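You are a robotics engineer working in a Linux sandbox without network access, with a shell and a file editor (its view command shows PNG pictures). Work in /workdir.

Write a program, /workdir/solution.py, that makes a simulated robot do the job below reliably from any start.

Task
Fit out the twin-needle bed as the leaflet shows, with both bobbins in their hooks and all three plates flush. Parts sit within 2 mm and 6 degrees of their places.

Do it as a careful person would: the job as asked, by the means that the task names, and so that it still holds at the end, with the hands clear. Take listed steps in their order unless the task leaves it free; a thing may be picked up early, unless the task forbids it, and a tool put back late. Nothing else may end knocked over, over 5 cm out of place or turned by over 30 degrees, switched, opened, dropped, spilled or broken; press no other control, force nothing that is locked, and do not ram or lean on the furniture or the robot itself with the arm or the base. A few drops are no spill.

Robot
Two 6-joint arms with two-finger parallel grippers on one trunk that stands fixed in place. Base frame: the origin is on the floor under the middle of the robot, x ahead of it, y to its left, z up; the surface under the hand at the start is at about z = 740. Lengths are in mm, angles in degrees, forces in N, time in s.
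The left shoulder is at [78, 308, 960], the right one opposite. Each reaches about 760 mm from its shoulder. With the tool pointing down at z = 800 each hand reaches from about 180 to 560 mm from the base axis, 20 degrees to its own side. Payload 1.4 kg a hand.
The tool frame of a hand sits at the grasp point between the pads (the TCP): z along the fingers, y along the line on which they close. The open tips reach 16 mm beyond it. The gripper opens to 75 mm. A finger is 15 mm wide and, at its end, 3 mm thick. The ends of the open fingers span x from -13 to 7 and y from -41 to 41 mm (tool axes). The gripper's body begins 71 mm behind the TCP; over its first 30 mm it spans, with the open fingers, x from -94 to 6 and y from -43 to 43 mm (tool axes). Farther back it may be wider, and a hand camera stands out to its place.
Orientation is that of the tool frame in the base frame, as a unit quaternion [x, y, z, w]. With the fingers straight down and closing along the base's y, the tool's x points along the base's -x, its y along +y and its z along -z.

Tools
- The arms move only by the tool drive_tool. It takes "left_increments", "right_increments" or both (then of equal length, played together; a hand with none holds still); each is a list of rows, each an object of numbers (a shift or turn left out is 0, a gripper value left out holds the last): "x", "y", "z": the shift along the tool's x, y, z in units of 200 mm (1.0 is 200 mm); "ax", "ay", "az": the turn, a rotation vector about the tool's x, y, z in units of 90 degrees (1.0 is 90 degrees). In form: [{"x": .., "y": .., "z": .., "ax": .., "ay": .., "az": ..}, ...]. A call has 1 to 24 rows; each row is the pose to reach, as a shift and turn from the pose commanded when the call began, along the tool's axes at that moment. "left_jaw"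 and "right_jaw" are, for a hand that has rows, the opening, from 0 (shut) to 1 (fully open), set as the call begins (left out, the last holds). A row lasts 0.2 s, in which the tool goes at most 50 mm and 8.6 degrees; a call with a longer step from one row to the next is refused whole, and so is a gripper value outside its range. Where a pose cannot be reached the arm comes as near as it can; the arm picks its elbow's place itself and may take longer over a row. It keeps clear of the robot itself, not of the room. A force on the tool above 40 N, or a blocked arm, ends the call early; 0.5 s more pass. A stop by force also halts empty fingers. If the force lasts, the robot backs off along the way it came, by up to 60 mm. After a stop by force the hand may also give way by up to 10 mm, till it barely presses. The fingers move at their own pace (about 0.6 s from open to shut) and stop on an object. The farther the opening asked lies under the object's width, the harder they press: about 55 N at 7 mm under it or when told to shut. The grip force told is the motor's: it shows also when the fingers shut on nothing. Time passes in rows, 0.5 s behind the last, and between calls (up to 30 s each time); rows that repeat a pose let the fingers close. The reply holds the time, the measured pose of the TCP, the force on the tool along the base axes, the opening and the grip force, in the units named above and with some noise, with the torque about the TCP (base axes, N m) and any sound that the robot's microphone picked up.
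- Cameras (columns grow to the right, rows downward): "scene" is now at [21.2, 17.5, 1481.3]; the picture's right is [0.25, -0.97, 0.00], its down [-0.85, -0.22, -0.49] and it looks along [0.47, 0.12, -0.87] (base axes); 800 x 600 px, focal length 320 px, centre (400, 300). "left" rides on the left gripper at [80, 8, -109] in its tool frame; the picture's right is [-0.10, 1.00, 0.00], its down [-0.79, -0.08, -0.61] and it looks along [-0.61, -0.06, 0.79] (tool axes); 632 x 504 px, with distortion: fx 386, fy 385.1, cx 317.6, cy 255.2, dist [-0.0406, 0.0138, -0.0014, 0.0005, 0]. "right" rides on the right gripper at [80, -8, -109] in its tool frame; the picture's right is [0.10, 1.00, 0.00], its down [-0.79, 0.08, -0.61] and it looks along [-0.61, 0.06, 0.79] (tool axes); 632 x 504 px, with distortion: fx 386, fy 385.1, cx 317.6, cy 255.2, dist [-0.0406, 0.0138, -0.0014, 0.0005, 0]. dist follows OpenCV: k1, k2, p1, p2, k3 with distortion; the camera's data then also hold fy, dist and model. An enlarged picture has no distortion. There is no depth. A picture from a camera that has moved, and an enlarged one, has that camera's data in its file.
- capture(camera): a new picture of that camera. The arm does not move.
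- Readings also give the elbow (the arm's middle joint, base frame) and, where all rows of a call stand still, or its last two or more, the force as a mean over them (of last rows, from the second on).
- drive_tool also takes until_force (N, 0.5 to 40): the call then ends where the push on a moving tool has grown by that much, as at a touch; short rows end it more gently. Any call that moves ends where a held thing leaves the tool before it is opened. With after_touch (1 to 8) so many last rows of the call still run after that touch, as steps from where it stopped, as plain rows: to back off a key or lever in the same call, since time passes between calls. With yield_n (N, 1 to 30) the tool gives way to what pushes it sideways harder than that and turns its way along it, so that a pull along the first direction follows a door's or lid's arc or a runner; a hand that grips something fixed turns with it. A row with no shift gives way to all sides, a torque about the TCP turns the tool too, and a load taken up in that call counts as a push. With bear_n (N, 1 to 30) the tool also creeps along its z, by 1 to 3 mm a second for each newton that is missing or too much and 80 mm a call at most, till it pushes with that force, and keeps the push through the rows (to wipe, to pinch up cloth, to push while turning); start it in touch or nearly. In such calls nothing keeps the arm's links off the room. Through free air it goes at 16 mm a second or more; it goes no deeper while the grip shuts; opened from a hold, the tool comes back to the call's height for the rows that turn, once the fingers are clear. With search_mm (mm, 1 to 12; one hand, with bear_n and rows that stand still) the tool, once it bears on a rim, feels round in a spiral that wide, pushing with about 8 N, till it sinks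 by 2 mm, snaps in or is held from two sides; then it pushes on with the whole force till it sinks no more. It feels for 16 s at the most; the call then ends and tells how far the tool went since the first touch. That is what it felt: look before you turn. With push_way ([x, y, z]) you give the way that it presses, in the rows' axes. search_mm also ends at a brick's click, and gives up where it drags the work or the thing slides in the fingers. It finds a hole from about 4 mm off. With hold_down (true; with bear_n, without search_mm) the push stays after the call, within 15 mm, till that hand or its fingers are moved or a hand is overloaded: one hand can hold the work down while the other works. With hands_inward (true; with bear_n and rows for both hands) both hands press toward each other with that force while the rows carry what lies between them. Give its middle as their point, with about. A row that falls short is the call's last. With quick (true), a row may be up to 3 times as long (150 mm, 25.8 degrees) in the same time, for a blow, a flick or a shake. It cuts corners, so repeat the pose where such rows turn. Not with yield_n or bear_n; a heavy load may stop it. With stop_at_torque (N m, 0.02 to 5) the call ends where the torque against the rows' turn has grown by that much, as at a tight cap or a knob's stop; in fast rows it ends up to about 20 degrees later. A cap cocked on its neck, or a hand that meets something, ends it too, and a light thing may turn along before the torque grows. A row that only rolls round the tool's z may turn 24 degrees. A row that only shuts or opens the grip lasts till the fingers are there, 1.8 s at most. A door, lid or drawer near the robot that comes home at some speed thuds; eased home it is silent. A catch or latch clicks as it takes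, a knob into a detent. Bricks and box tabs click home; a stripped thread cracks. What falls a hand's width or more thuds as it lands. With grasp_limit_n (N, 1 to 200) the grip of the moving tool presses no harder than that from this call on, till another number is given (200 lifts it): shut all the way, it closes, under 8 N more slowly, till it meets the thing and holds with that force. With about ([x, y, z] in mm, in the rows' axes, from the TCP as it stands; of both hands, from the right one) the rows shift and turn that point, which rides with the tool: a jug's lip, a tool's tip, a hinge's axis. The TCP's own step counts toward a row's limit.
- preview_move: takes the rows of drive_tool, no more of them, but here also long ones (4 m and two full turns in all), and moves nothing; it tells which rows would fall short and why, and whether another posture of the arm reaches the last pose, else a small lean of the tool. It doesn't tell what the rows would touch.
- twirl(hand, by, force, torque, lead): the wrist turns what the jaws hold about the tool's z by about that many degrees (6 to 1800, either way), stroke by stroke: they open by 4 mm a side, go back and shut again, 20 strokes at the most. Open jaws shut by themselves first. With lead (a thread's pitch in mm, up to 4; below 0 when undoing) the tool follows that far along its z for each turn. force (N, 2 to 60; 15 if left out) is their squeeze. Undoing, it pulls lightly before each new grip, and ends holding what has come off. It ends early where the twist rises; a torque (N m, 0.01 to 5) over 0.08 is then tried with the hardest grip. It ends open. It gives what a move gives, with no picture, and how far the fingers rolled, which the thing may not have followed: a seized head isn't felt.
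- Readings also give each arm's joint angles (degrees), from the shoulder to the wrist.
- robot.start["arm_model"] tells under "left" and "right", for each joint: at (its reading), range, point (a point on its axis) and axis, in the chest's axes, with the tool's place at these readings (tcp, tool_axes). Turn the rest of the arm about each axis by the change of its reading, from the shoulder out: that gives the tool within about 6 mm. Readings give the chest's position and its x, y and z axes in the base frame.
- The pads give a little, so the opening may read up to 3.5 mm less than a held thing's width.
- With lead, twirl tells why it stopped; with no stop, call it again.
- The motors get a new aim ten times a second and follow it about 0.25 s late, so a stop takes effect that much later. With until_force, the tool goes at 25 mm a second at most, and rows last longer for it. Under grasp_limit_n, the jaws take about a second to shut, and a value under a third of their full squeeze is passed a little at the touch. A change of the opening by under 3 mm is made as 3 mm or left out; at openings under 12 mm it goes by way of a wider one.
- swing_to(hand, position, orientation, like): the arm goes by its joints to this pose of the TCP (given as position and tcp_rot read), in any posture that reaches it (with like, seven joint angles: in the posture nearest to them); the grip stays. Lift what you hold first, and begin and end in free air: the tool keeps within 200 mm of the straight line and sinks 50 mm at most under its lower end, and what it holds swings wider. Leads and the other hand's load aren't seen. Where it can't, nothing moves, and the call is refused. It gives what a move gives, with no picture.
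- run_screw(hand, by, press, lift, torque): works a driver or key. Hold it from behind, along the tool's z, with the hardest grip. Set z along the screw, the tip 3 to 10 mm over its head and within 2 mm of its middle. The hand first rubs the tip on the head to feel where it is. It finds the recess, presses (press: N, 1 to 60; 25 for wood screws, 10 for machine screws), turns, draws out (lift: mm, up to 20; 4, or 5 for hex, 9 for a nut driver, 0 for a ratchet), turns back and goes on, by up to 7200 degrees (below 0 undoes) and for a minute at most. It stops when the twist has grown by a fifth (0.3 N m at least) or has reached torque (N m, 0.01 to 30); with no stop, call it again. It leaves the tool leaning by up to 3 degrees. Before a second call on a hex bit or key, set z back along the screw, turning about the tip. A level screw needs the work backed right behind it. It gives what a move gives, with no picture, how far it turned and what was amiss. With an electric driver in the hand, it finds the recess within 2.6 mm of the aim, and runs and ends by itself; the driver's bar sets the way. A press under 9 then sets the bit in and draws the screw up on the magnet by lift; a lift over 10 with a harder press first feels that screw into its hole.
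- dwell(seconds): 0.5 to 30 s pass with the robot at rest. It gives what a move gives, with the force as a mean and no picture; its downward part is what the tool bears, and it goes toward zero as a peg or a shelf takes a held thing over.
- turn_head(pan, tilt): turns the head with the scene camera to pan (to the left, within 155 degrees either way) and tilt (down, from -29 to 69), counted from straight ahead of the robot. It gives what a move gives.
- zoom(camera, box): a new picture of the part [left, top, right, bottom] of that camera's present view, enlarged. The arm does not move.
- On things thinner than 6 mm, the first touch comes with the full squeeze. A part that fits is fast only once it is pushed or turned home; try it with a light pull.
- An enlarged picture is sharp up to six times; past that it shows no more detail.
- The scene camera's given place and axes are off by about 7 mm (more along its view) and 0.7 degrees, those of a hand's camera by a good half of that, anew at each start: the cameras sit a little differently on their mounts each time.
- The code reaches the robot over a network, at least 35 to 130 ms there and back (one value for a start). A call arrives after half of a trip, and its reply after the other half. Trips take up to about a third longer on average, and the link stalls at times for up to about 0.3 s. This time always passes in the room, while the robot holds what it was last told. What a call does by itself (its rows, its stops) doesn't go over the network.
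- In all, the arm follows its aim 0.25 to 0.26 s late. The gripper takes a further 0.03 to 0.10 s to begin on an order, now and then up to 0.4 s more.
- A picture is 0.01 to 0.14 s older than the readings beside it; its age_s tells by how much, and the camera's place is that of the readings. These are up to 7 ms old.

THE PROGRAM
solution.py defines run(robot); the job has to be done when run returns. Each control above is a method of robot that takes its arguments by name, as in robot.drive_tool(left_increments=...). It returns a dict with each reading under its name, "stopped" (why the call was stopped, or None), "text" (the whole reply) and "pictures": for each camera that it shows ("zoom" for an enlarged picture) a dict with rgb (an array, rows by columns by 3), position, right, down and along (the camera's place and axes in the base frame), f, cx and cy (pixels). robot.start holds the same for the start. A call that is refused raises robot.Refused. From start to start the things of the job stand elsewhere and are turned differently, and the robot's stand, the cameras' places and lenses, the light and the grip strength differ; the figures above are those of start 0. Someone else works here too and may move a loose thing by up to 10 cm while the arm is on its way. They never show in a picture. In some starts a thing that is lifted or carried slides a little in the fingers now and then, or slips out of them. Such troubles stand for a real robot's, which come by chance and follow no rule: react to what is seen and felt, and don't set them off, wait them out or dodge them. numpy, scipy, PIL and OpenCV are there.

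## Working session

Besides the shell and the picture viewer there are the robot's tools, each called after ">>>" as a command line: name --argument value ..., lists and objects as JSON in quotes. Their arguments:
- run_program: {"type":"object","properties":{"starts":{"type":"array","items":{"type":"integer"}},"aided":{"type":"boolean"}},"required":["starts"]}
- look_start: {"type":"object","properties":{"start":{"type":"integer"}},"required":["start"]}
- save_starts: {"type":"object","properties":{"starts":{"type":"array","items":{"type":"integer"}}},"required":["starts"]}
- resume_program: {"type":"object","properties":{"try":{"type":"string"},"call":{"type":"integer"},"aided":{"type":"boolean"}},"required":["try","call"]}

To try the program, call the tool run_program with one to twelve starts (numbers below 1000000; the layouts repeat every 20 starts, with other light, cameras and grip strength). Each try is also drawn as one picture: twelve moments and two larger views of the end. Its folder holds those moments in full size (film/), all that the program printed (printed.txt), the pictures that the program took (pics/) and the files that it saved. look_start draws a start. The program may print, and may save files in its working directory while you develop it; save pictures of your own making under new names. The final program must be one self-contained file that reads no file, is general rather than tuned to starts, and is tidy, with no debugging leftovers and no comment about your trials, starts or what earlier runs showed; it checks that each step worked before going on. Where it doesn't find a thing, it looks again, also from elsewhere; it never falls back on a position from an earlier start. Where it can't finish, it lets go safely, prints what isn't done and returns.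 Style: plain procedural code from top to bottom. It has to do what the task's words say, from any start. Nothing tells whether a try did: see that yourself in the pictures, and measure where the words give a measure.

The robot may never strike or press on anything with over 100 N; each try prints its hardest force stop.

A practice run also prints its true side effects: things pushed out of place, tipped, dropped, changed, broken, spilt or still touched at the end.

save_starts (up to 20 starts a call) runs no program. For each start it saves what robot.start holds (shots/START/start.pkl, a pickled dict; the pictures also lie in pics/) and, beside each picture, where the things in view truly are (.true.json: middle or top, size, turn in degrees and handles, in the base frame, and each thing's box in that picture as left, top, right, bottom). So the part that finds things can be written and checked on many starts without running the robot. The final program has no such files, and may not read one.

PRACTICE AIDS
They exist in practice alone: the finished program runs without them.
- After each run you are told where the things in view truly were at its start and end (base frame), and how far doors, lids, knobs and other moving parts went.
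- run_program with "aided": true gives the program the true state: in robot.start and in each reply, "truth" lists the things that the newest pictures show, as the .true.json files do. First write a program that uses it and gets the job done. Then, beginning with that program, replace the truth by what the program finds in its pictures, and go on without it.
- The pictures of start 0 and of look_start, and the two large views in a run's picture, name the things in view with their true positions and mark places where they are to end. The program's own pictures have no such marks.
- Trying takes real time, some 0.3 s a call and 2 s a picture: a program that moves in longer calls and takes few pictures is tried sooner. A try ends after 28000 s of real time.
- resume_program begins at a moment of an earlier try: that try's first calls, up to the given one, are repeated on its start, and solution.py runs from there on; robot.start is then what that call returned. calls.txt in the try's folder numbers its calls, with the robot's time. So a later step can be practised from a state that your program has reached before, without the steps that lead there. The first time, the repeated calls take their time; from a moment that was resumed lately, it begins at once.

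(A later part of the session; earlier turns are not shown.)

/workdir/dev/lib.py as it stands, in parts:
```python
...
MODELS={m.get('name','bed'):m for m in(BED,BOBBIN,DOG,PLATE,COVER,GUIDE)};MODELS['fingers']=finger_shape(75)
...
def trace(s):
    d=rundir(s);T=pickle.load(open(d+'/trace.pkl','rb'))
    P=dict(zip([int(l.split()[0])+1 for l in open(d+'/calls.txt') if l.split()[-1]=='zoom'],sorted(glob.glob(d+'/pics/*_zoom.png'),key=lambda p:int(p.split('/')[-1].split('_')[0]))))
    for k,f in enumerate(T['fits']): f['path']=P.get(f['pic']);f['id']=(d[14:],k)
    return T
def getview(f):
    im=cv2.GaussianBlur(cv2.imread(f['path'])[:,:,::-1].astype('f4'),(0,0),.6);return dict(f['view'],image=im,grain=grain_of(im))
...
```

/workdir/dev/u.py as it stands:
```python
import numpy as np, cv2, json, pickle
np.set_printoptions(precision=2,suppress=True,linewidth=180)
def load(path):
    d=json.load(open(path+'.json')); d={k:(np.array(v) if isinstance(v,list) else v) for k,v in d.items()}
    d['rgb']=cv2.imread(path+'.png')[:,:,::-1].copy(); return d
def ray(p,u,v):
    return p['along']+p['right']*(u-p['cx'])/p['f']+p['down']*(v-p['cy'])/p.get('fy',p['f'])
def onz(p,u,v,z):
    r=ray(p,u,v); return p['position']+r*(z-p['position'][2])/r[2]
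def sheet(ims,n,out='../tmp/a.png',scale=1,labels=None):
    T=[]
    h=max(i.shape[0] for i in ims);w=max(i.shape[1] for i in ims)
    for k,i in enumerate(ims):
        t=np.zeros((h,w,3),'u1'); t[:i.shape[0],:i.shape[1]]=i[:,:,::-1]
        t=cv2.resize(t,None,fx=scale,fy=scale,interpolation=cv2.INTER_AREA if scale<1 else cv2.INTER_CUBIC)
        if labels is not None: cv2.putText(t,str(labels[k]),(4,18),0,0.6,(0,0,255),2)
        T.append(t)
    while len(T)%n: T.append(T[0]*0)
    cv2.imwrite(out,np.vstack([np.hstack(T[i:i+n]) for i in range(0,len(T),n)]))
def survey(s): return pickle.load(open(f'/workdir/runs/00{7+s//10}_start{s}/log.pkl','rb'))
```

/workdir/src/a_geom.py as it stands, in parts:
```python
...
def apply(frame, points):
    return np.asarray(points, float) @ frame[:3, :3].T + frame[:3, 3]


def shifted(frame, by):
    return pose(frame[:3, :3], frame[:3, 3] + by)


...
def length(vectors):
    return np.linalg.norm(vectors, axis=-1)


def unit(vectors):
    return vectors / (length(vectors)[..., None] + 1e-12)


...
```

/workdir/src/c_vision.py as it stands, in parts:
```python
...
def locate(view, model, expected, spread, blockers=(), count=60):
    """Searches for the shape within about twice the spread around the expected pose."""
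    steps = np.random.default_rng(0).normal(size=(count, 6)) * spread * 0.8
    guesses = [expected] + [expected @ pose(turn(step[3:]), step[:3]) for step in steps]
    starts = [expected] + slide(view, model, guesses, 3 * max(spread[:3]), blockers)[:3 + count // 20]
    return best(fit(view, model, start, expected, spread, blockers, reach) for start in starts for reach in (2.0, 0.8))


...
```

View /workdir/tmp/a.png

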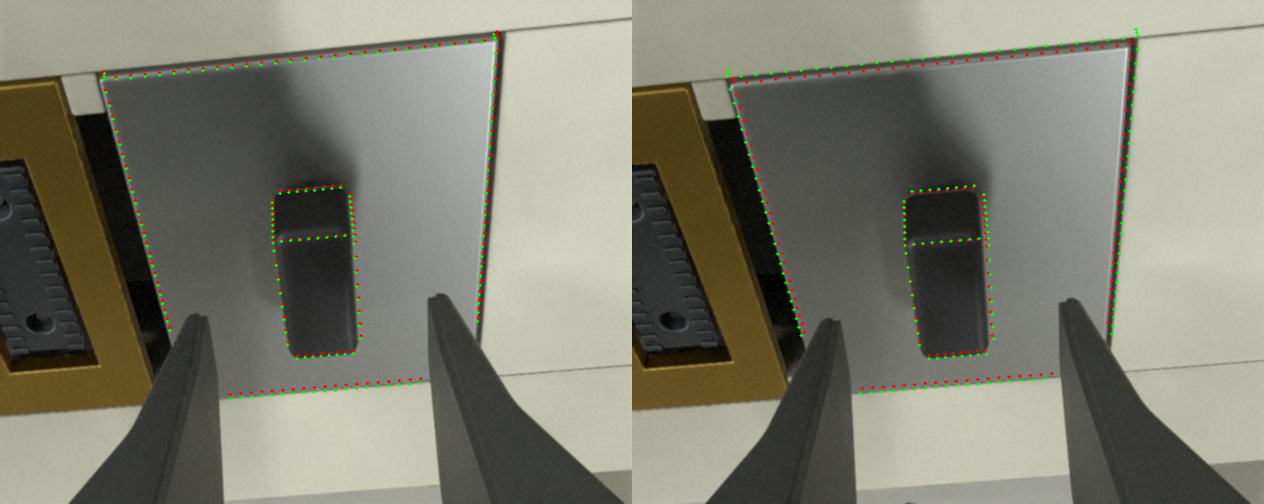

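```bash
cd /workdir && wc -l src/*.py && cat src/e_task.py
```

```text
  138 src/a_geom.py
  124 src/b_models.py
  175 src/c_vision.py
  240 src/d_arm.py
  648 src/e_task.py
 1325 total


# ---------------------------------------------------------------- looking

def zoom_on(robot, camera, lens, point, span):
    """An enlarged view about so many mm wide around the point; the lens is the camera's whole view."""
    size = np.array(lens['image'].shape[1::-1])
    half = size / 2 * min(1, span * scale_at(lens, level(point)) / size[0])
    middle = np.clip(project(lens, np.array(point, float)), half, size - half)
    corners = np.round(np.append(middle - half, middle + half)).astype(int).tolist()
    return view_of(robot.zoom(camera=camera, box=corners)['pictures']['zoom'])


def look(arm, point, span):
    """A hand's view around the point; it also tells how the arm has crept since its last readings."""
    view = zoom_on(arm['robot'], arm['hand'], dict(arm['lens'], pose=tool(arm) @ arm['mount']), point, span)
    arm['read'] = arm['backlash'] @ view['pose'] @ arm['tool_in_camera']
    return dict(view, pose=tool(arm) @ arm['mount'])


def fingers(arm):
    return finger_shape(arm['width'])['solids'], tool(arm), 1.0


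def close_up(arm, part, place, extra=0):
    return look(arm, apply(place, 5 * Z), 36 + 1.5 * part['radius'] + extra)


def bed_and_parts(job):
    return [(model['solids'], place, 0) for model, place in [(BED, job['bed']), *job['fitted'].values()]]


def over_bed(job, place, margin=0):
    return (abs((inverse(job['bed']) @ place)[:2, 3]) < np.add([80, 125], margin)).all()


def survey(job):
    """Takes a view of the whole table with the head camera."""
    robot = job['robot']
    for arm in job['arms']:
        park(arm)
    lens = view_of(robot.capture(camera='scene')['pictures']['scene'])
    views = [zoom_on(robot, 'scene', lens, [x, y, TABLE], 480) for x in (340, 600) for y in (-270, 70, 410)]
    view = from_above(views, [480, 75, TABLE], [600, 1150], 1.6)
    job['view'] = dict(view, pose=job['levelling'] @ view['pose'])


def find_bed(job):
    """Finds the bed, and from it how the head camera errs; tells whether it was seen."""
    for pan, tilt in ((0, 58), (14, 52), (-14, 64)):
        job['robot'].turn_head(pan=pan, tilt=tilt)
        survey(job)
        view = job['view']
        guesses = [level([x, y, BED_TOP], yaw)
                   for x in (450, 620) for y in (-70, 100, 270) for yaw in np.arange(-9, 10, 1.5)]
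        support, bed = best(fit(view, BED, guess, guess, [20, 20, 20, 2, 2, 3], reach=4)
                            for guess in slide(view, BED, guesses, 90)[:5])
        if support > 0.3:
            sight = bed[:3, 3] - view['pose'][:3, 3]
            job['bed'] = level(bed[:3, 3] + sight * (BED_TOP - bed[2, 3]) / sight[2], yaw_of(bed))
            job['levelling'] = job['bed'] @ inverse(bed)
            return True
    return False


def colour_fits(view, part, frame):
    spots = np.outer(np.linspace(-6, 6, 5), X)
    if part is BOBBIN:
        toward = unit(apply(inverse(frame), view['pose'][:3, 3]) * [1, 1, 0])
        spots = 12 * toward + 5 * Z + np.outer(np.linspace(-4, 4, 5), np.cross(Z, toward))
    elif part is PLATE:
        spots = np.array([[x, y, 2] for x in (-29, 29) for y in (-10, 0, 10)])
    else:
        spots += (11 if part is COVER else 5) * Z
    red, green, blue = np.median(sample(view, project(view, apply(frame, spots))[None])[0], 0)
    if part is BOBBIN:
        return red > 2.2 * blue
    if part is PLATE:
        return red > 1.25 * blue or green > 235
    if part is GUIDE:
        return blue > 1.2 * red
    return green < 170 and 0.8 * red < blue < 1.45 * red


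def could_be(job, part, view, place):
    """Whether a loose part may lie in this pose: of the right colour, within the work, and not one already fitted."""
    taken = any(other is part and length((seat - place)[:2, 3]) < 8 for other, seat in job['fitted'].values())
    return not taken and TABLE - 20 < lowest(part, place) < BED_TOP + 15 and colour_fits(view, part, place)


def by_its_teeth(view, place):
    """The feed dog's outline is alike either way up; from near, its teeth show as a ripple on one face."""
    ways = [place, place @ pose(turn(180 * X), 9.25 * Z)]
    if scale_at(view, place) < NEAR:
        return min(ways, key=tilt_of)
    averted, facing = sorted(ways, key=lambda way: apply(inverse(way), view['pose'][:3, 3])[2])
    lines = [[[x, y, 9.7] for x in TOOTH * np.linspace(-6, 6, 121)] for y in (-6, -5, -4, 4, 5, 6)]
    shades = sample(view, project(view, apply(facing, lines))).mean(2)
    power = (abs(np.fft.rfft(np.diff(shades))) ** 2).sum(0)
    return facing if power[[12, 24]].max() > 7 * np.median(power[8:29]) else averted


def likeliest(job, part, view, fits, blockers):
    """The fit with the most edges borne out among those that could be the part; its support is 0 if none could."""
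    fits = [(support * could_be(job, part, view, place), place) for support, place in fits]
    support, place = max(fits, key=lambda found: (found[0] > 0, evidence(view, part, found, blockers)))
    return support, by_its_teeth(view, place) if part is DOG else place


def locate_tumbled(job, part, view, outlines, spot, distance, blockers):
    """Searches the outlines, seen from above, for the part lying any way up near the spot, and fits it in the view."""
    random = np.random.default_rng(0)
    turns = [turn(random.uniform(0, 360) * Z) @ turn(random.normal(size=3) * tilt) @ turn(roll * X)
             for roll in (0, 0, 90, -90, 180) for tilt in (0, 10, 20, 30) for _ in range(120)]
    starts = slide(outlines, part, [pose(rotation, spot) @ level(-5 * Z) for rotation in turns], distance)[:1500]
    starts.sort(key=lambda start: not could_be(job, part, view, start))
    fits = [fit(view, part, start, start, [6, 6, 6, 8, 8, 8], blockers) for start in starts[:30]]
    middle = level(part['edges'][:, 2].mean() * Z)
    pivot = likeliest(job, part, view, fits, blockers)[1] @ middle
    fits += [locate(view, part, pivot @ pose(turn(flip), 0) @ inverse(middle), [4, 4, 4, 5, 5, 5], blockers)
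             for flip in (0 * X, 180 * X, 180 * Y, 180 * Z, 90 * X, -90 * X)]
    return likeliest(job, part, view, fits, blockers)


def find_upright(job, part, view, spots):
    """The poses of the parts of this kind that stand upright near the spots, off the bed."""
    starts, places = [], []
    guesses = [level(spot, yaw) for spot in spots for yaw in range(0, part['period'], 6)]
    for guess in slide(view, part, guesses, 80)[:400]:
        if len(starts) < 12 and sum(length(guess[:3, 3] - other[:3, 3]) < 15 for other in starts) < 3:
            on_bed = over_bed(job, level(on_plane(view, project(view, guess[:3, 3]), BED_TOP)))
            starts += untried(job, [guess]) if colour_fits(view, part, guess) and not on_bed else []
    for support, frame in sorted((fit(view, part, start, start, [20, 20, 6, 2, 2, 10]) for start in starts),
                                 key=lambda found: -found[0]):
        if support > (0.48 if places else 0.38) and all(length((frame - other)[:3, 3]) > 24 for other in places):
            places.append(level(frame[:3, 3], yaw_of(frame)))
    return places


def around_bed(job):
    return [apply(job['bed'], [x, y, TABLE + 12 - BED_TOP]) for x in (-280, -130, 20) for y in range(-400, 360, 150)]


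def find_by_hand(job, part):
    """Looks over the table with the hands' cameras until an upright part of this kind shows."""
    for spot in around_bed(job):
        arm = min(job['arms'], key=lambda arm: length(spot - shoulder(arm['hand'])))
        hover = level(spot, bearing(arm['hand'], level(spot))) @ pose(attitude(0, -10), [-60, 0, 160])
        if strain(job, arm, hover, 75) < 100:
            move_over(job, arm, hover, 75)
            places = find_upright(job, part, from_above([look(arm, spot, 330)], spot, [260, 260], 2), [spot])
            if places:
                return places
    return []


def find_moved(job, part, before):
    """The poses, likeliest first, of a part that lies where the table has changed since the view before."""
    view, found = job['view'], []
    change = np.log((view['image'] + 25) / (before['image'] + 25))
    changed = length(cv2.GaussianBlur(change - np.median(change, (0, 1)), (0, 0), 1.5)) > 0.25
    changed = cv2.dilate(cv2.erode(changed.astype(np.uint8), np.ones((6, 6))), np.ones((15, 15)))
    _, _, sizes, middles = cv2.connectedComponentsWithStats(changed)
    outlines = dict(view, image=view['image'] - before['image'])
    for pixel in middles[np.argsort(-sizes[:, cv2.CC_STAT_AREA])[1:7]]:
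        high = level(on_plane(view, pixel, BED_TOP - 4))
        spot = high[:3, 3] if over_bed(job, high) else on_plane(view, pixel, TABLE + 12)
        if -430 < spot[1] - job['bed'][1, 3] < 430:
            found.append(locate_tumbled(job, part, view, outlines, spot, part['radius'], bed_and_parts(job)))
    found.sort(key=lambda one: -evidence(view, part, one, bed_and_parts(job)))
    return [place for support, place in found if support > 0.33]


def untried(job, places):
    return [place for place in places if all(length((place - other)[:2, 3]) > 12 for other in job['empty'])]


def search(job, part, before, last_seen):
    """Where to look next for a lost part: where the table has changed, where it was last, then anywhere."""
    survey(job)
    return (untried(job, find_moved(job, part, before) + last_seen)[:1]
            or find_upright(job, part, job['view'], around_bed(job)) or find_by_hand(job, part))


def see_bed(job, arm, point, blockers=(), afresh=False):
    """Fits the bed in a hand's view around the point and corrects the arm by it; tells whether it was seen."""
    bed, view = job['bed'], look(arm, point, 300 if afresh else 180)
    blockers = [*blockers, fingers(arm), *bed_and_parts(job)[1:]]
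    support, seen = (0, bed) if afresh else fit(view, BED, bed, bed, [3, 3, 3, 1, 1, 1], blockers)
    if support < 0.55:
        spread = [7, 7, 7, 2, 2, 2] if afresh else [3, 3, 3, 0.7, 0.7, 0.7]
        support, seen = locate(view, BED, bed, spread, blockers, 200)
        support, seen = locate(view, BED, seen, [3, 3, 2, 0.7, 0.7, 0.7], blockers)
    if support > 0.4:
        anchor(arm, seen, bed)
    return support > 0.4


def see_held(arm, part, held):
    """The held part's pose in the tool from a close view, or None if it is not seen there."""
    expected = tool(arm) @ held
    view = close_up(arm, part, expected)
    support, seen = locate(view, part, expected, [1.5, 1.5, 1.5, 2, 2, 2], [fingers(arm)])
    if support < 0.42:
        support, seen = best([(support, seen), locate(view, part, expected, [4, 4, 4, 6, 6, 6], [fingers(arm)], 400)])
    return inverse(tool(arm)) @ seen if support > 0.3 else None


def calibrate(job, arm):
    """Finds from the fingers where the hand's camera truly sits, and from the bed how the arm errs."""
    facing = level(job['bed'][:3, 3], bearing(arm['hand'], job['bed']))
    distance = length((facing[:3, 3] - shoulder(arm['hand']))[:2])
    for back, aside, lean in ((75, 0, 26), (110, 40, 24), (60, -40, 30)):
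        move_over(job, arm, facing @ pose(attitude(0, lean), [-max(back, distance - 540), aside, 70]), 75)
        view = look(arm, tool(arm)[:3, 3], 170)
        support, seen = locate(view, finger_shape(arm['width']), tool(arm), [4, 4, 4, 0.4, 0.4, 0.4])
        if support > 0.5:
            arm['mount'] = inverse(seen) @ tool(arm) @ arm['mount']
            if see_bed(job, arm, job['bed'][:3, 3], afresh=True):
                return True
    return False


# ---------------------------------------------------------------- planning

def grasp_in(grip, lean):
    """The part's pose in the tool that holds it by this grip, leaning so far."""
    return inverse(grip @ pose(attitude(0, lean), -attitude(0, lean) @ [2.5, 0, 15.5]))


def hand_points(opening):
    """Points on the outside of the fingers and the gripper's body, in tool axes."""
    half = [[x, opening / 2 + y, z] for back, y, z in ((-5, 3, 16), (-14, 5, 4), (-23, 7, -8), (-41, 17, -34))
            for x in (7, (7 + back) / 2, back)] + [[8, 70, -56], [-94, 70, -71]]
    return np.vstack([half, np.multiply(half, [1, -1, 1])])


def strain(job, arm, frame, opening):
    """How awkward this tool pose is for the arm; infinite where it cannot be had."""
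    lean, roll = np.degrees(np.arcsin(-frame[2, :2].clip(-1, 1)))
    if frame[2, 2] > -0.5 or lean < -34:
        return np.inf
    for height in (40, 0):
        joints = joints_for(arm['hand'], as_read(arm, shifted(frame, height * Z)))
        if (joints < LOWEST + 8).any() or (joints > HIGHEST - 8).any():
            return np.inf
    points = apply(inverse(job['bed']) @ frame, np.vstack([arm['mount'][:3, 3], hand_points(opening)]))
    room = clearance(points, BED['solids'])
    if room[0] < 26 or points[0, 2] < TABLE + 40 - BED_TOP or points[1:, 2].min() < frame[2, 3] - BED_TOP - 36:
        return np.inf
    misses = sum((length(difference(frame, other).reshape(2, 3)) < [20, 25]).all() for other in job['missed'])
    return (60 * misses + max(0, 58 - joints[2]) ** 2 / 16 + max(0, 40 - joints[2]) ** 2 / 2 + 0.2 * abs(joints[4])
            + 0.03 * abs(joints[5]) + abs(roll) + abs(lean - 14) / 2 + max(0, lean - 30) ** 2 / 8
            + 6 * (1 - room[1:]).clip(0).sum())


def ways_round(part, place):
    """The poses in which the part looks as it does in this one."""
    ways = [place @ level(0, yaw) for yaw in range(0, 360, part['period'])]
    if part is BOBBIN or part is PLATE:
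        ways += [way @ pose(turn(180 * X), part['edges'][:, 2].max().round() * Z) for way in ways]
    return ways


def easiest(job, arm, part, place, held, width):
    """The least strain over the ways round of the part, and that pose of it."""
    return min(((strain(job, arm, way @ inverse(held), width + 7), way) for way in ways_round(part, place)),
               key=lambda way: way[0])


def plan_carry(job, part, source, seat):
    """The easiest way for one hand to bring the part from the source into its seat."""
    plans = []
    for arm in job['arms']:
        for width, grip in part['grips']:
            for lean in range(14, 47, 4):
                held = grasp_in(grip, lean)
                first, start = easiest(job, arm, part, source, held, width)
                second, end = easiest(job, arm, part, seat, held, width)
                plans.append(dict(cost=first + second, arm=arm, width=width, held=held, source=start, target=end,
                                  direct=True))
    return min(plans, key=lambda plan: plan['cost'])


def free_spot(job):
    """A bare place on the table before the bed that both hands reach."""
    view = job['view']
    spots = np.array([[x, y, TABLE] for x in range(310, int(job['bed'][0, 3]) - 140, 10) for y in range(-120, 200, 10)])
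    smooth = cv2.GaussianBlur(view['image'], (0, 0), 2) + 1
    tint = smooth / smooth.sum(2, keepdims=True)
    columns, rows = project(view, spots).astype(int).T
< truncated lines 299-325 >
...  plan = dict(cost=cost, arm=arm, width=width, held=held, source=start, direct=False,
                                    target=pose(lying[:3, :3], job['spot']))
    return plan


def plan_move(job, part, places, seat):
    plan = min((plan_carry(job, part, place, seat) for place in places), key=lambda plan: plan['cost'])
    others = [plan_set_down(job, part, place, seat) for place in places if plan['cost'] > 60]
    return min([plan] + others, key=lambda plan: plan['cost'])


# ---------------------------------------------------------------- handling

def move_over(job, arm, goal, opening=None):
    """Lifts the empty hand clear of everything, crosses to the goal and comes down to it."""
    for other in job['arms']:
        if other is not arm:
            park(other)
    here = tool(arm)
    height = max(BED_TOP + 50, goal[2, 3])
    return travel(arm, [shifted(here, max(0, height - here[2, 3]) * Z), shifted(goal, (height - goal[2, 3]) * Z), goal],
                  opening=opening)


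def way_out(job, part, place):
    """Waypoints from over a place to the table before the bed, low and clear of the bed's opening."""
    x, y, z = (inverse(job['bed']) @ place)[:3, 3]
    front, low, high = -100 - part['radius'], TABLE + 44 - BED_TOP, 20
    if over_bed(job, place):
        return [[x, y, high], [front, y, high], [front, y, low]]
    low = max(low, z + 14)
    if x > front and abs(y) > 125:
        return [[x, y, low], [front, np.sign(y) * (145 + part['radius']), low]]
    return [[x, y, low]]


def carry(job, arm, part, held, target):
    """Carries the held part to just over the target."""
    here = tool(arm) @ held
    path = way_out(job, part, here) + way_out(job, part, target)[::-1]
    if over_bed(job, here) and over_bed(job, target):
        path = [path[0], path[-1]]
    frames = [pose((target if k else here)[:3, :3], point) for k, point in enumerate(apply(job['bed'], path))]
    goals = [shifted(frame, (frame[2, 3] - lowest(part, frame)) * Z) @ inverse(held) for frame in frames]
    return travel(arm, goals, 16)


def holding(plan):
    return abs(plan['arm']['width'] - plan['width'] + 1) < 4


def examine(job, part, plan, fallen):
    """Looks at the part from just over it; gives its pose, or None."""
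    arm, place = plan['arm'], plan['source']
    hover = shifted(place @ inverse(plan['held']), (70 if fallen else 40) * Z)
    if over_bed(job, place):
        hover[2, 3] = max(hover[2, 3], BED_TOP + 45)
    move_over(job, arm, hover, 75)
    if over_bed(job, place) and not see_bed(job, arm, place[:3, 3], [(part['solids'], place, 2)], afresh=True):
        return None
    view, blockers = close_up(arm, part, place, 100 if fallen else 70), [fingers(arm)] + bed_and_parts(job)
    support, seen = locate(view, part, place, [9, 9, 7, 2.5, 2.5, 3], blockers, 150)
    if fallen:
        spot = apply(place, 5 * Z)
        tumbled = locate_tumbled(job, part, view, from_above([view], spot, [200, 200], 3), spot, 45, blockers)
        support, seen = likeliest(job, part, view, [(support, seen), tumbled], blockers)
    return levelled(job, arm, seen) if support > 0.38 else None


def levelled(job, arm, seen):
    """A part that seems nearly level off the bed is level, and the arm is corrected by it."""
    if tilt_of(seen) > 4 or over_bed(job, seen):
        return seen
    place = level(seen[:3, 3], yaw_of(seen))
    anchor(arm, seen, place)
    return place


def let_go(arm, opening):
    set_jaws(arm, opening)
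    travel(arm, [shifted(tool(arm), 22 * Z)], 3)


def pick(job, part, plan, fallen):
    """Grasps and lifts the part; gives its pose in the tool, or None."""
    arm, held, place = plan['arm'], plan['held'], plan['source']
    opening = plan['width'] + (10 if fallen or over_bed(job, place, 45) else 22)
    across = (place @ inverse(held))[:3, 1]
    up, tolerance = unit(Z - across * across[2]), np.array([1.6, 1.4, 1.1, 2.5, 2.5, 2.5])
    for height in (17, 2, 0, 0, 0):
        if height:
            travel(arm, [shifted(place @ inverse(held), height * up)], 4 + height / 4, opening)
        if height < 3:
            settle(arm, held, place, tolerance)
        support, seen = locate(close_up(arm, part, place), part, place, [2, 2, 2, 1.5, 1.5, 1.5],
                               [fingers(arm)] + bed_and_parts(job))
        if support > 0.33:
            place = levelled(job, arm, seen)
        elif height > 3:
            return None
        if miss(arm, held, place, tolerance) < 1.2:
            break
    if miss(arm, held, place, tolerance) < 3.5:
        if part is PLATE:
            sink(arm, held, 4)
        held = inverse(tool(arm)) @ place
        set_jaws(arm, 0, grasp_limit_n=FIRM_GRIP)
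        held = see_held(arm, part, held) if holding(plan) else None
        if held is not None and travel(arm, [shifted(tool(arm), 12 * Z)], 4) and holding(plan):
            return held
    job['missed'].append(plan['source'] @ inverse(plan['held']))
    let_go(arm, opening)
    return None


def put_down(job, part, plan, held):
    """Leaves the held part on the table, unless it is lost on the way; gives where, if it stands upright."""
    arm, target = plan['arm'], pose(plan['target'][:3, :3], job['spot'])
    if carry(job, arm, part, held, target):
        travel(arm, [shifted(tool(arm), -28 * Z)], 6)
    for _ in range(12):
        if not holding(plan):
            return None
        height = tool(arm)[2, 3]
        sink(arm, held, 9)
        if height - tool(arm)[2, 3] < 4:
            break
    place = tool(arm) @ held
    let_go(arm, plan['width'] + 20)
    return level([*place[:2, 3], TABLE], yaw_of(place)) if tilt_of(place) < 12 else None


def watch(job, part, plan, held, afresh=False):
    """Sees both the held part and the bed; gives the part's pose in the tool, or None.

    A picture tells a part's distance least well, so that is kept unless the part has slid.
    """
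    arm = plan['arm']
    seen = see_held(arm, part, held) if holding(plan) else None
    if seen is None:
        return None
    eye = arm['mount'][:3, 3]
    kept = pose(seen[:3, :3], eye + unit(seen[:3, 3] - eye) * length(held[:3, 3] - eye))
    held = kept if length(kept[:3, 3] - held[:3, 3]) < 0.7 and not afresh else seen
    here = tool(arm) @ held
    return held if see_bed(job, arm, here[:3, 3], [(part['solids'], here, 1.5)], afresh) else None


def standing_out(arm, part, place, seat):
    """How far the part's highest point lies over its seat, allowing for doubt about its distance."""
    sight = unit((place - tool(arm) @ arm['mount'])[:3, 3])
    doubt = 0.8 * part['depth'] - 1.5
    place = shifted(place, sight * np.clip((seat - place)[:2, 3] @ sight[:2] / (1 - sight[2] ** 2), -doubt, doubt))
    gaps = apply(place, part['edges'][:, :3]) - apply(seat, part['edges'][:, :3])
    return abs(gaps[:, 2]).max() if length(gaps[:, :2].mean(0)) < 1.6 else np.inf


def line_up(job, part, plan, held, entry):
    """Steers the held part to just over the entry; gives its pose in the tool, or None."""
    arm, tolerance = plan['arm'], [1.0 if part['depth'] < 5 else 0.45, 0.4, 1.3, *part['slack']]
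    arc = levers(arm, held)[:3, 1]
    goal = shifted(entry, 2.8 * arc / arc[2])
    for attempt in range(5):
        over = (tool(arm) @ held - goal)[2, 3]
        if over < -2:
            sink(arm, held, over - 1)
        settle(arm, held, goal, tolerance)
        held = watch(job, part, plan, held)
        if held is None or miss(arm, held, goal, tolerance) < 1.1 + 0.15 * attempt:
            break
    return held


def slide_home(job, part, plan, held, corner):
    """Pushes a plate toward its lower edge, gripped so lightly that it can tip flat; answers like ease_home."""
    arm, seat, way = plan['arm'], plan['target'], corner
    set_jaws(arm, 0, grasp_limit_n=LIGHT_GRIP)
    for force in (2.2, 2.8, 3.4):
        wiggle(arm, held, force * way - (1.2 + force / 2) * Z)
        held = watch(job, part, plan, held)
        if held is None:
            break
        place = tool(arm) @ held
        if standing_out(arm, part, place, seat) < 0.55 * part['depth']:
            return True, held
        gap = (seat - place)[:3, 3]
        if length(gap[:2]) > 5:
            break
        way = np.array([1 if place[0, 2] > 0 else -0.6, 0.5 * np.sign(gap[1]) if abs(gap[1]) > 0.4 else 0, 0])
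    set_jaws(arm, 0, grasp_limit_n=FIRM_GRIP)
    return False, held


def ease_home(job, part, plan, held):
    """Works a part down over its pins; tells whether it went, and gives its pose in the tool.

    A part that stays on top of its pins is known to be at their height, which tells its distance.
    """
    arm, seat = plan['arm'], plan['target']
    for force in (1.0, 1.6, 0):
        held = watch(job, part, plan, held)
        if held is None or standing_out(arm, part, tool(arm) @ held, seat) < 0.55 * part['depth']:
            return held is not None, held
        sight, over = (held - arm['mount'])[:3, 3], (tool(arm) @ held - seat)[2, 3] - part['depth']
        landed = shifted(held, -sight * (over > -2.5) * np.clip(over, -0.8, 1.2) / (tool(arm)[2, :3] @ sight))
        gap = min(((seat - tool(arm) @ guess)[:3, 3] * [1, 1, 0] for guess in (held, landed)), key=length)
        if not force or length(gap) > 1:
            return False, landed
        wiggle(arm, held, force * unit(gap) - (1.2 + force) * Z)


def insert(job, part, plan, held):
    """Brings the held part into its seat, a plate with one far corner first; tells whether it went in."""
    arm, seat, flat = plan['arm'], plan['target'], part is PLATE or part is COVER
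    corner, entry = job['bed'][:3, :3] @ [1, -0.4 * SIDES[arm['hand']], 0], shifted(seat, part['depth'] * Z)
    if flat:
        entry = pose(turn(np.cross(Z, 1.9 * corner)) @ seat[:3, :3], entry[:3, 3] - corner * [1.7, 0.6, 0] + 0.6 * Z)
    if not carry(job, arm, part, held, seat):
        return False
    for attempt in range(5):
        held = watch(job, part, plan, held, afresh=not attempt)
        if held is None or attempt and strain(job, arm, entry @ inverse(held), plan['width']) > plan['cost'] + 100:
            return False
        if miss(arm, held, shifted(entry, 3 * Z), [5, 5, 6, 3, 3, 3]) > 1:
            travel(arm, [shifted(entry @ inverse(held), 7 * Z)], 4)
        held = line_up(job, part, plan, held, entry) if holding(plan) else None
        if held is None:
            return False
        sink(arm, held, (tool(arm) @ held)[2, 3] - seat[2, 3] + 1)
        home, held = slide_home(job, part, plan, held, corner) if flat else ease_home(job, part, plan, held)
        if home or held is None:
            return home
        sink(arm, held, min(0, lowest(part, tool(arm) @ held) - entry[2, 3] + 2) - 7)
    return False


def inspect(job, arm, part, seat):
    """Where the part lies that was let go at this seat, or None if it is not seen near it."""
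    if not see_bed(job, arm, seat[:3, 3], [(part['solids'], seat, 0)]):
        return None
    view, blockers = close_up(arm, part, seat), [fingers(arm)] + bed_and_parts(job)
    home = locate(view, part, seat, [0.5, 0.5, 0.3, 0.3, 0.3, 1], blockers)
    astray = locate(view, part, seat, [3, 3, 3, 3, 3, 3], blockers, 300)
    support, seen = home if home[0] > astray[0] - 0.07 else astray
    return seen if support > 0.35 else None


def approach(job, part, places, seat, fallen):
    """Brings a hand over one of the parts; gives a plan that rests on its own view of it, or None."""
    plan = first = plan_move(job, part, places, seat)
    for attempt in range(3):
        place = examine(job, part, plan, fallen and not attempt) if plan['cost'] < np.inf else None
        if place is None:
            break
        if length(difference(place, plan['source'])[3:]) < 7 and (attempt or not fallen):
            return dict(plan, source=place)
        plan = plan_move(job, part, [place], seat)
    job['empty'].append(first['source'])
    return None


def is_seated(arm, part, place, seat):
    return any(standing_out(arm, part, place, way) < 1.5 for way in ways_round(part, seat)
               if length(difference(way, place)[3:]) < 8)


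def install(job, part, seat, again=False):
    """Fetches a part of this kind, or takes up again the one at the seat, and fits it; tells whether it sits."""
    survey(job)
    job.update(spot=free_spot(job), empty=[], missed=[])
    before, last_seen, fallen = job['view'], [], again
    places = [seat] if again else find_upright(job, part, before, around_bed(job))
    for _ in range(14):
        if not places:
            places, fallen = search(job, part, before, last_seen), True
        plan = approach(job, part, places, seat, fallen) if places else None
        if plan is None:
            if not places:
                job['empty'] = []
            places = []
            continue
        arm, place = plan['arm'], None
        if is_seated(arm, part, plan['source'], seat):
            return True
        held = pick(job, part, plan, fallen)
        if held is not None and plan['direct'] and insert(job, part, plan, held):
            let_go(arm, plan['width'] + part['release'])
            place = inspect(job, arm, part, plan['target'])
            if place is not None and is_seated(arm, part, place, seat):
                return True
        elif held is not None and holding(plan):
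            place = put_down(job, part, plan, held)
        below = tool(arm) @ plan['held']
        last_seen = [level([*below[:2, 3], BED_TOP - 5 if over_bed(job, below) else TABLE + 5], yaw_of(below))]
        places = [] if place is None else [place]
        fallen, job['empty'] = False, []
    return False


def still_home(job, part, seat):
    support, seen = locate(job['view'], part, seat, [3, 3, 1, 1, 1, 3], bed_and_parts(job)[:1])
    return support > 0.42 and length((seen - seat)[:2, 3]) < 2.5


def fit_out(job):
    """Goes through the leaflet's steps in their order, then checks that the parts on top have stayed in place."""
    steps = [(name, part, job['bed'] @ seat) for name, (part, seat) in STEPS.items()]
    for name, part, seat in steps:
        if not install(job, part, seat):
            return
        job['fitted'][name] = part, seat
    survey(job)
    for name, part, seat in steps:
        if part is not BOBBIN and part is not DOG and not still_home(job, part, seat):
            del job['fitted'][name]
            if install(job, part, seat, again=True):
                job['fitted'][name] = part, seat


def run(robot):
    job = {'robot': robot, 'arms': [new_arm(robot, hand) for hand in SIDES], 'levelling': np.eye(4), 'fitted': {}}
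    for arm in job['arms']:
        take_aim(arm)
    if find_bed(job) and all(calibrate(job, arm) for arm in job['arms']):
        fit_out(job)
    else:
        print('The bed could not be made out.')
    for arm in job['arms']:
        park(arm)
    missing = [name for name in STEPS if name not in job['fitted']]
    print('Not fitted: ' + ', '.join(missing) if missing else 'The bed is fitted out.')
```

```bash
cd /workdir && cat dev/t30.py && cat build.sh && ls runs 2>/dev/null | tail -20; ls
```

```text
from lib import *
import os
def out(f,m,place,seat):
    sight = unit((place - f['view']['pose'])[:3, 3]);d=0.8*m['depth']-1.5
    place = shifted(place, sight * np.clip((seat - place)[:2, 3] @ sight[:2] / (1 - sight[2] ** 2), -d, d))
    gaps = apply(place, m['edges'][:, :3]) - apply(seat, m['edges'][:, :3]);return abs(gaps[:,2]).max()
for d in sorted(glob.glob('../runs/01[4-9]_*')):
    if not os.path.exists(d+'/trace.pkl'): continue
    for f in trace(d.split('/')[-1])['fits']:
        if f['by']=='inspect' and f['model']!='bed':
            m=MODELS[f['model']];v=getview(f);E=f['expected']
            a,ga=locate(v,m,E,[.5,.5,.3,.3,.3,1],f['blockers']);b,gb=locate(v,m,E,[3]*6,f['blockers'],300)
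            print(f['id'],f['model'][-5:],'tight %.2f out %.1f | free %.2f out %.1f'%(a,out(f,m,ga,E),b,out(f,m,gb,E)),'d %.2f'%(b-a))
cd /workdir; cat src/[a-y]_*.py > solution.py; [ "$1" = final ] || cat dev/tail.py >> solution.py; [ -n "$2" ] && echo "$2" >> solution.py; python -c "import solution"; rm -rf __pycache__
019_start37
019_start39
019_start40
019_start41
019_start42
019_start52
020_start43
020_start44
020_start45
020_start46
020_start47
020_start48
020_start49
020_start50
020_start51
020_start53
021_start43
021_start51
022_start44
022_start45
build.sh
dev
pics
runs
shots
solution.py
src
start0
tmp
tr.sh
tt.sh
```

```bash
cd /workdir/dev && cat > t31.py <<'EOF'
from lib import *
import os
def out(f,m,place,seat):
    sight = unit((place - f['view']['pose'])[:3, 3]);d=0.8*m['depth']-1.5
    place = shifted(place, sight * np.clip((seat - place)[:2, 3] @ sight[:2] / (1 - sight[2] ** 2), -d, d))
    gaps = apply(place, m['edges'][:, :3]) - apply(seat, m['edges'][:, :3]);return abs(gaps[:,2]).max(), length(gaps[:, :2].mean(0))
rows=[]
for d in sorted(glob.glob('../runs/01[4-9]_*')+glob.glob('../runs/02[12]_*')):
    if not os.path.exists(d+'/trace.pkl'): continue
    last=None
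    for f in trace(d.split('/')[-1])['fits']:
        if f['by']=='inspect' and f['model'] in('cover','plate'):
            key=f['view']['pose'].tobytes()
            if key==last: continue
            last=key
            m=MODELS[f['model']];v=getview(f);E=f['expected']
            a,ga=locate(v,m,E,[.5,.5,.3,.3,.3,1],f['blockers']);b,gb=locate(v,m,E,[3]*6,f['blockers'],300)
            c,gc=locate(v,m,E,[1,1,.3,.3,.3,1],f['blockers'])
            print(f['id'],f['model'][-5:],'tight %.2f %.1f %.1f | loose %.2f %.1f %.1f | free %.2f %.1f %.1f'%(a,*out(f,m,ga,E),c,*out(f,m,gc,E),b,*out(f,m,gb,E)),'d %.2f %.2f'%(b-a,b-c),flush=True)
EOF
grep -n "MODELS" lib.py tail.py | head -3; timeout 550 python t31.py > ../tmp/t31.txt; wc -l ../tmp/t31.txt; awk '{ if ($(NF-1)>0.03 || $NF>0.03 || $6>1.2|| $11>1.2) print}' ../tmp/t31.txt
```

```text
lib.py:34:MODELS={m.get('name','bed'):m for m in(BED,BOBBIN,DOG,PLATE,COVER,GUIDE)};MODELS['fingers']=finger_shape(75)
0 ../tmp/t31.txt
```

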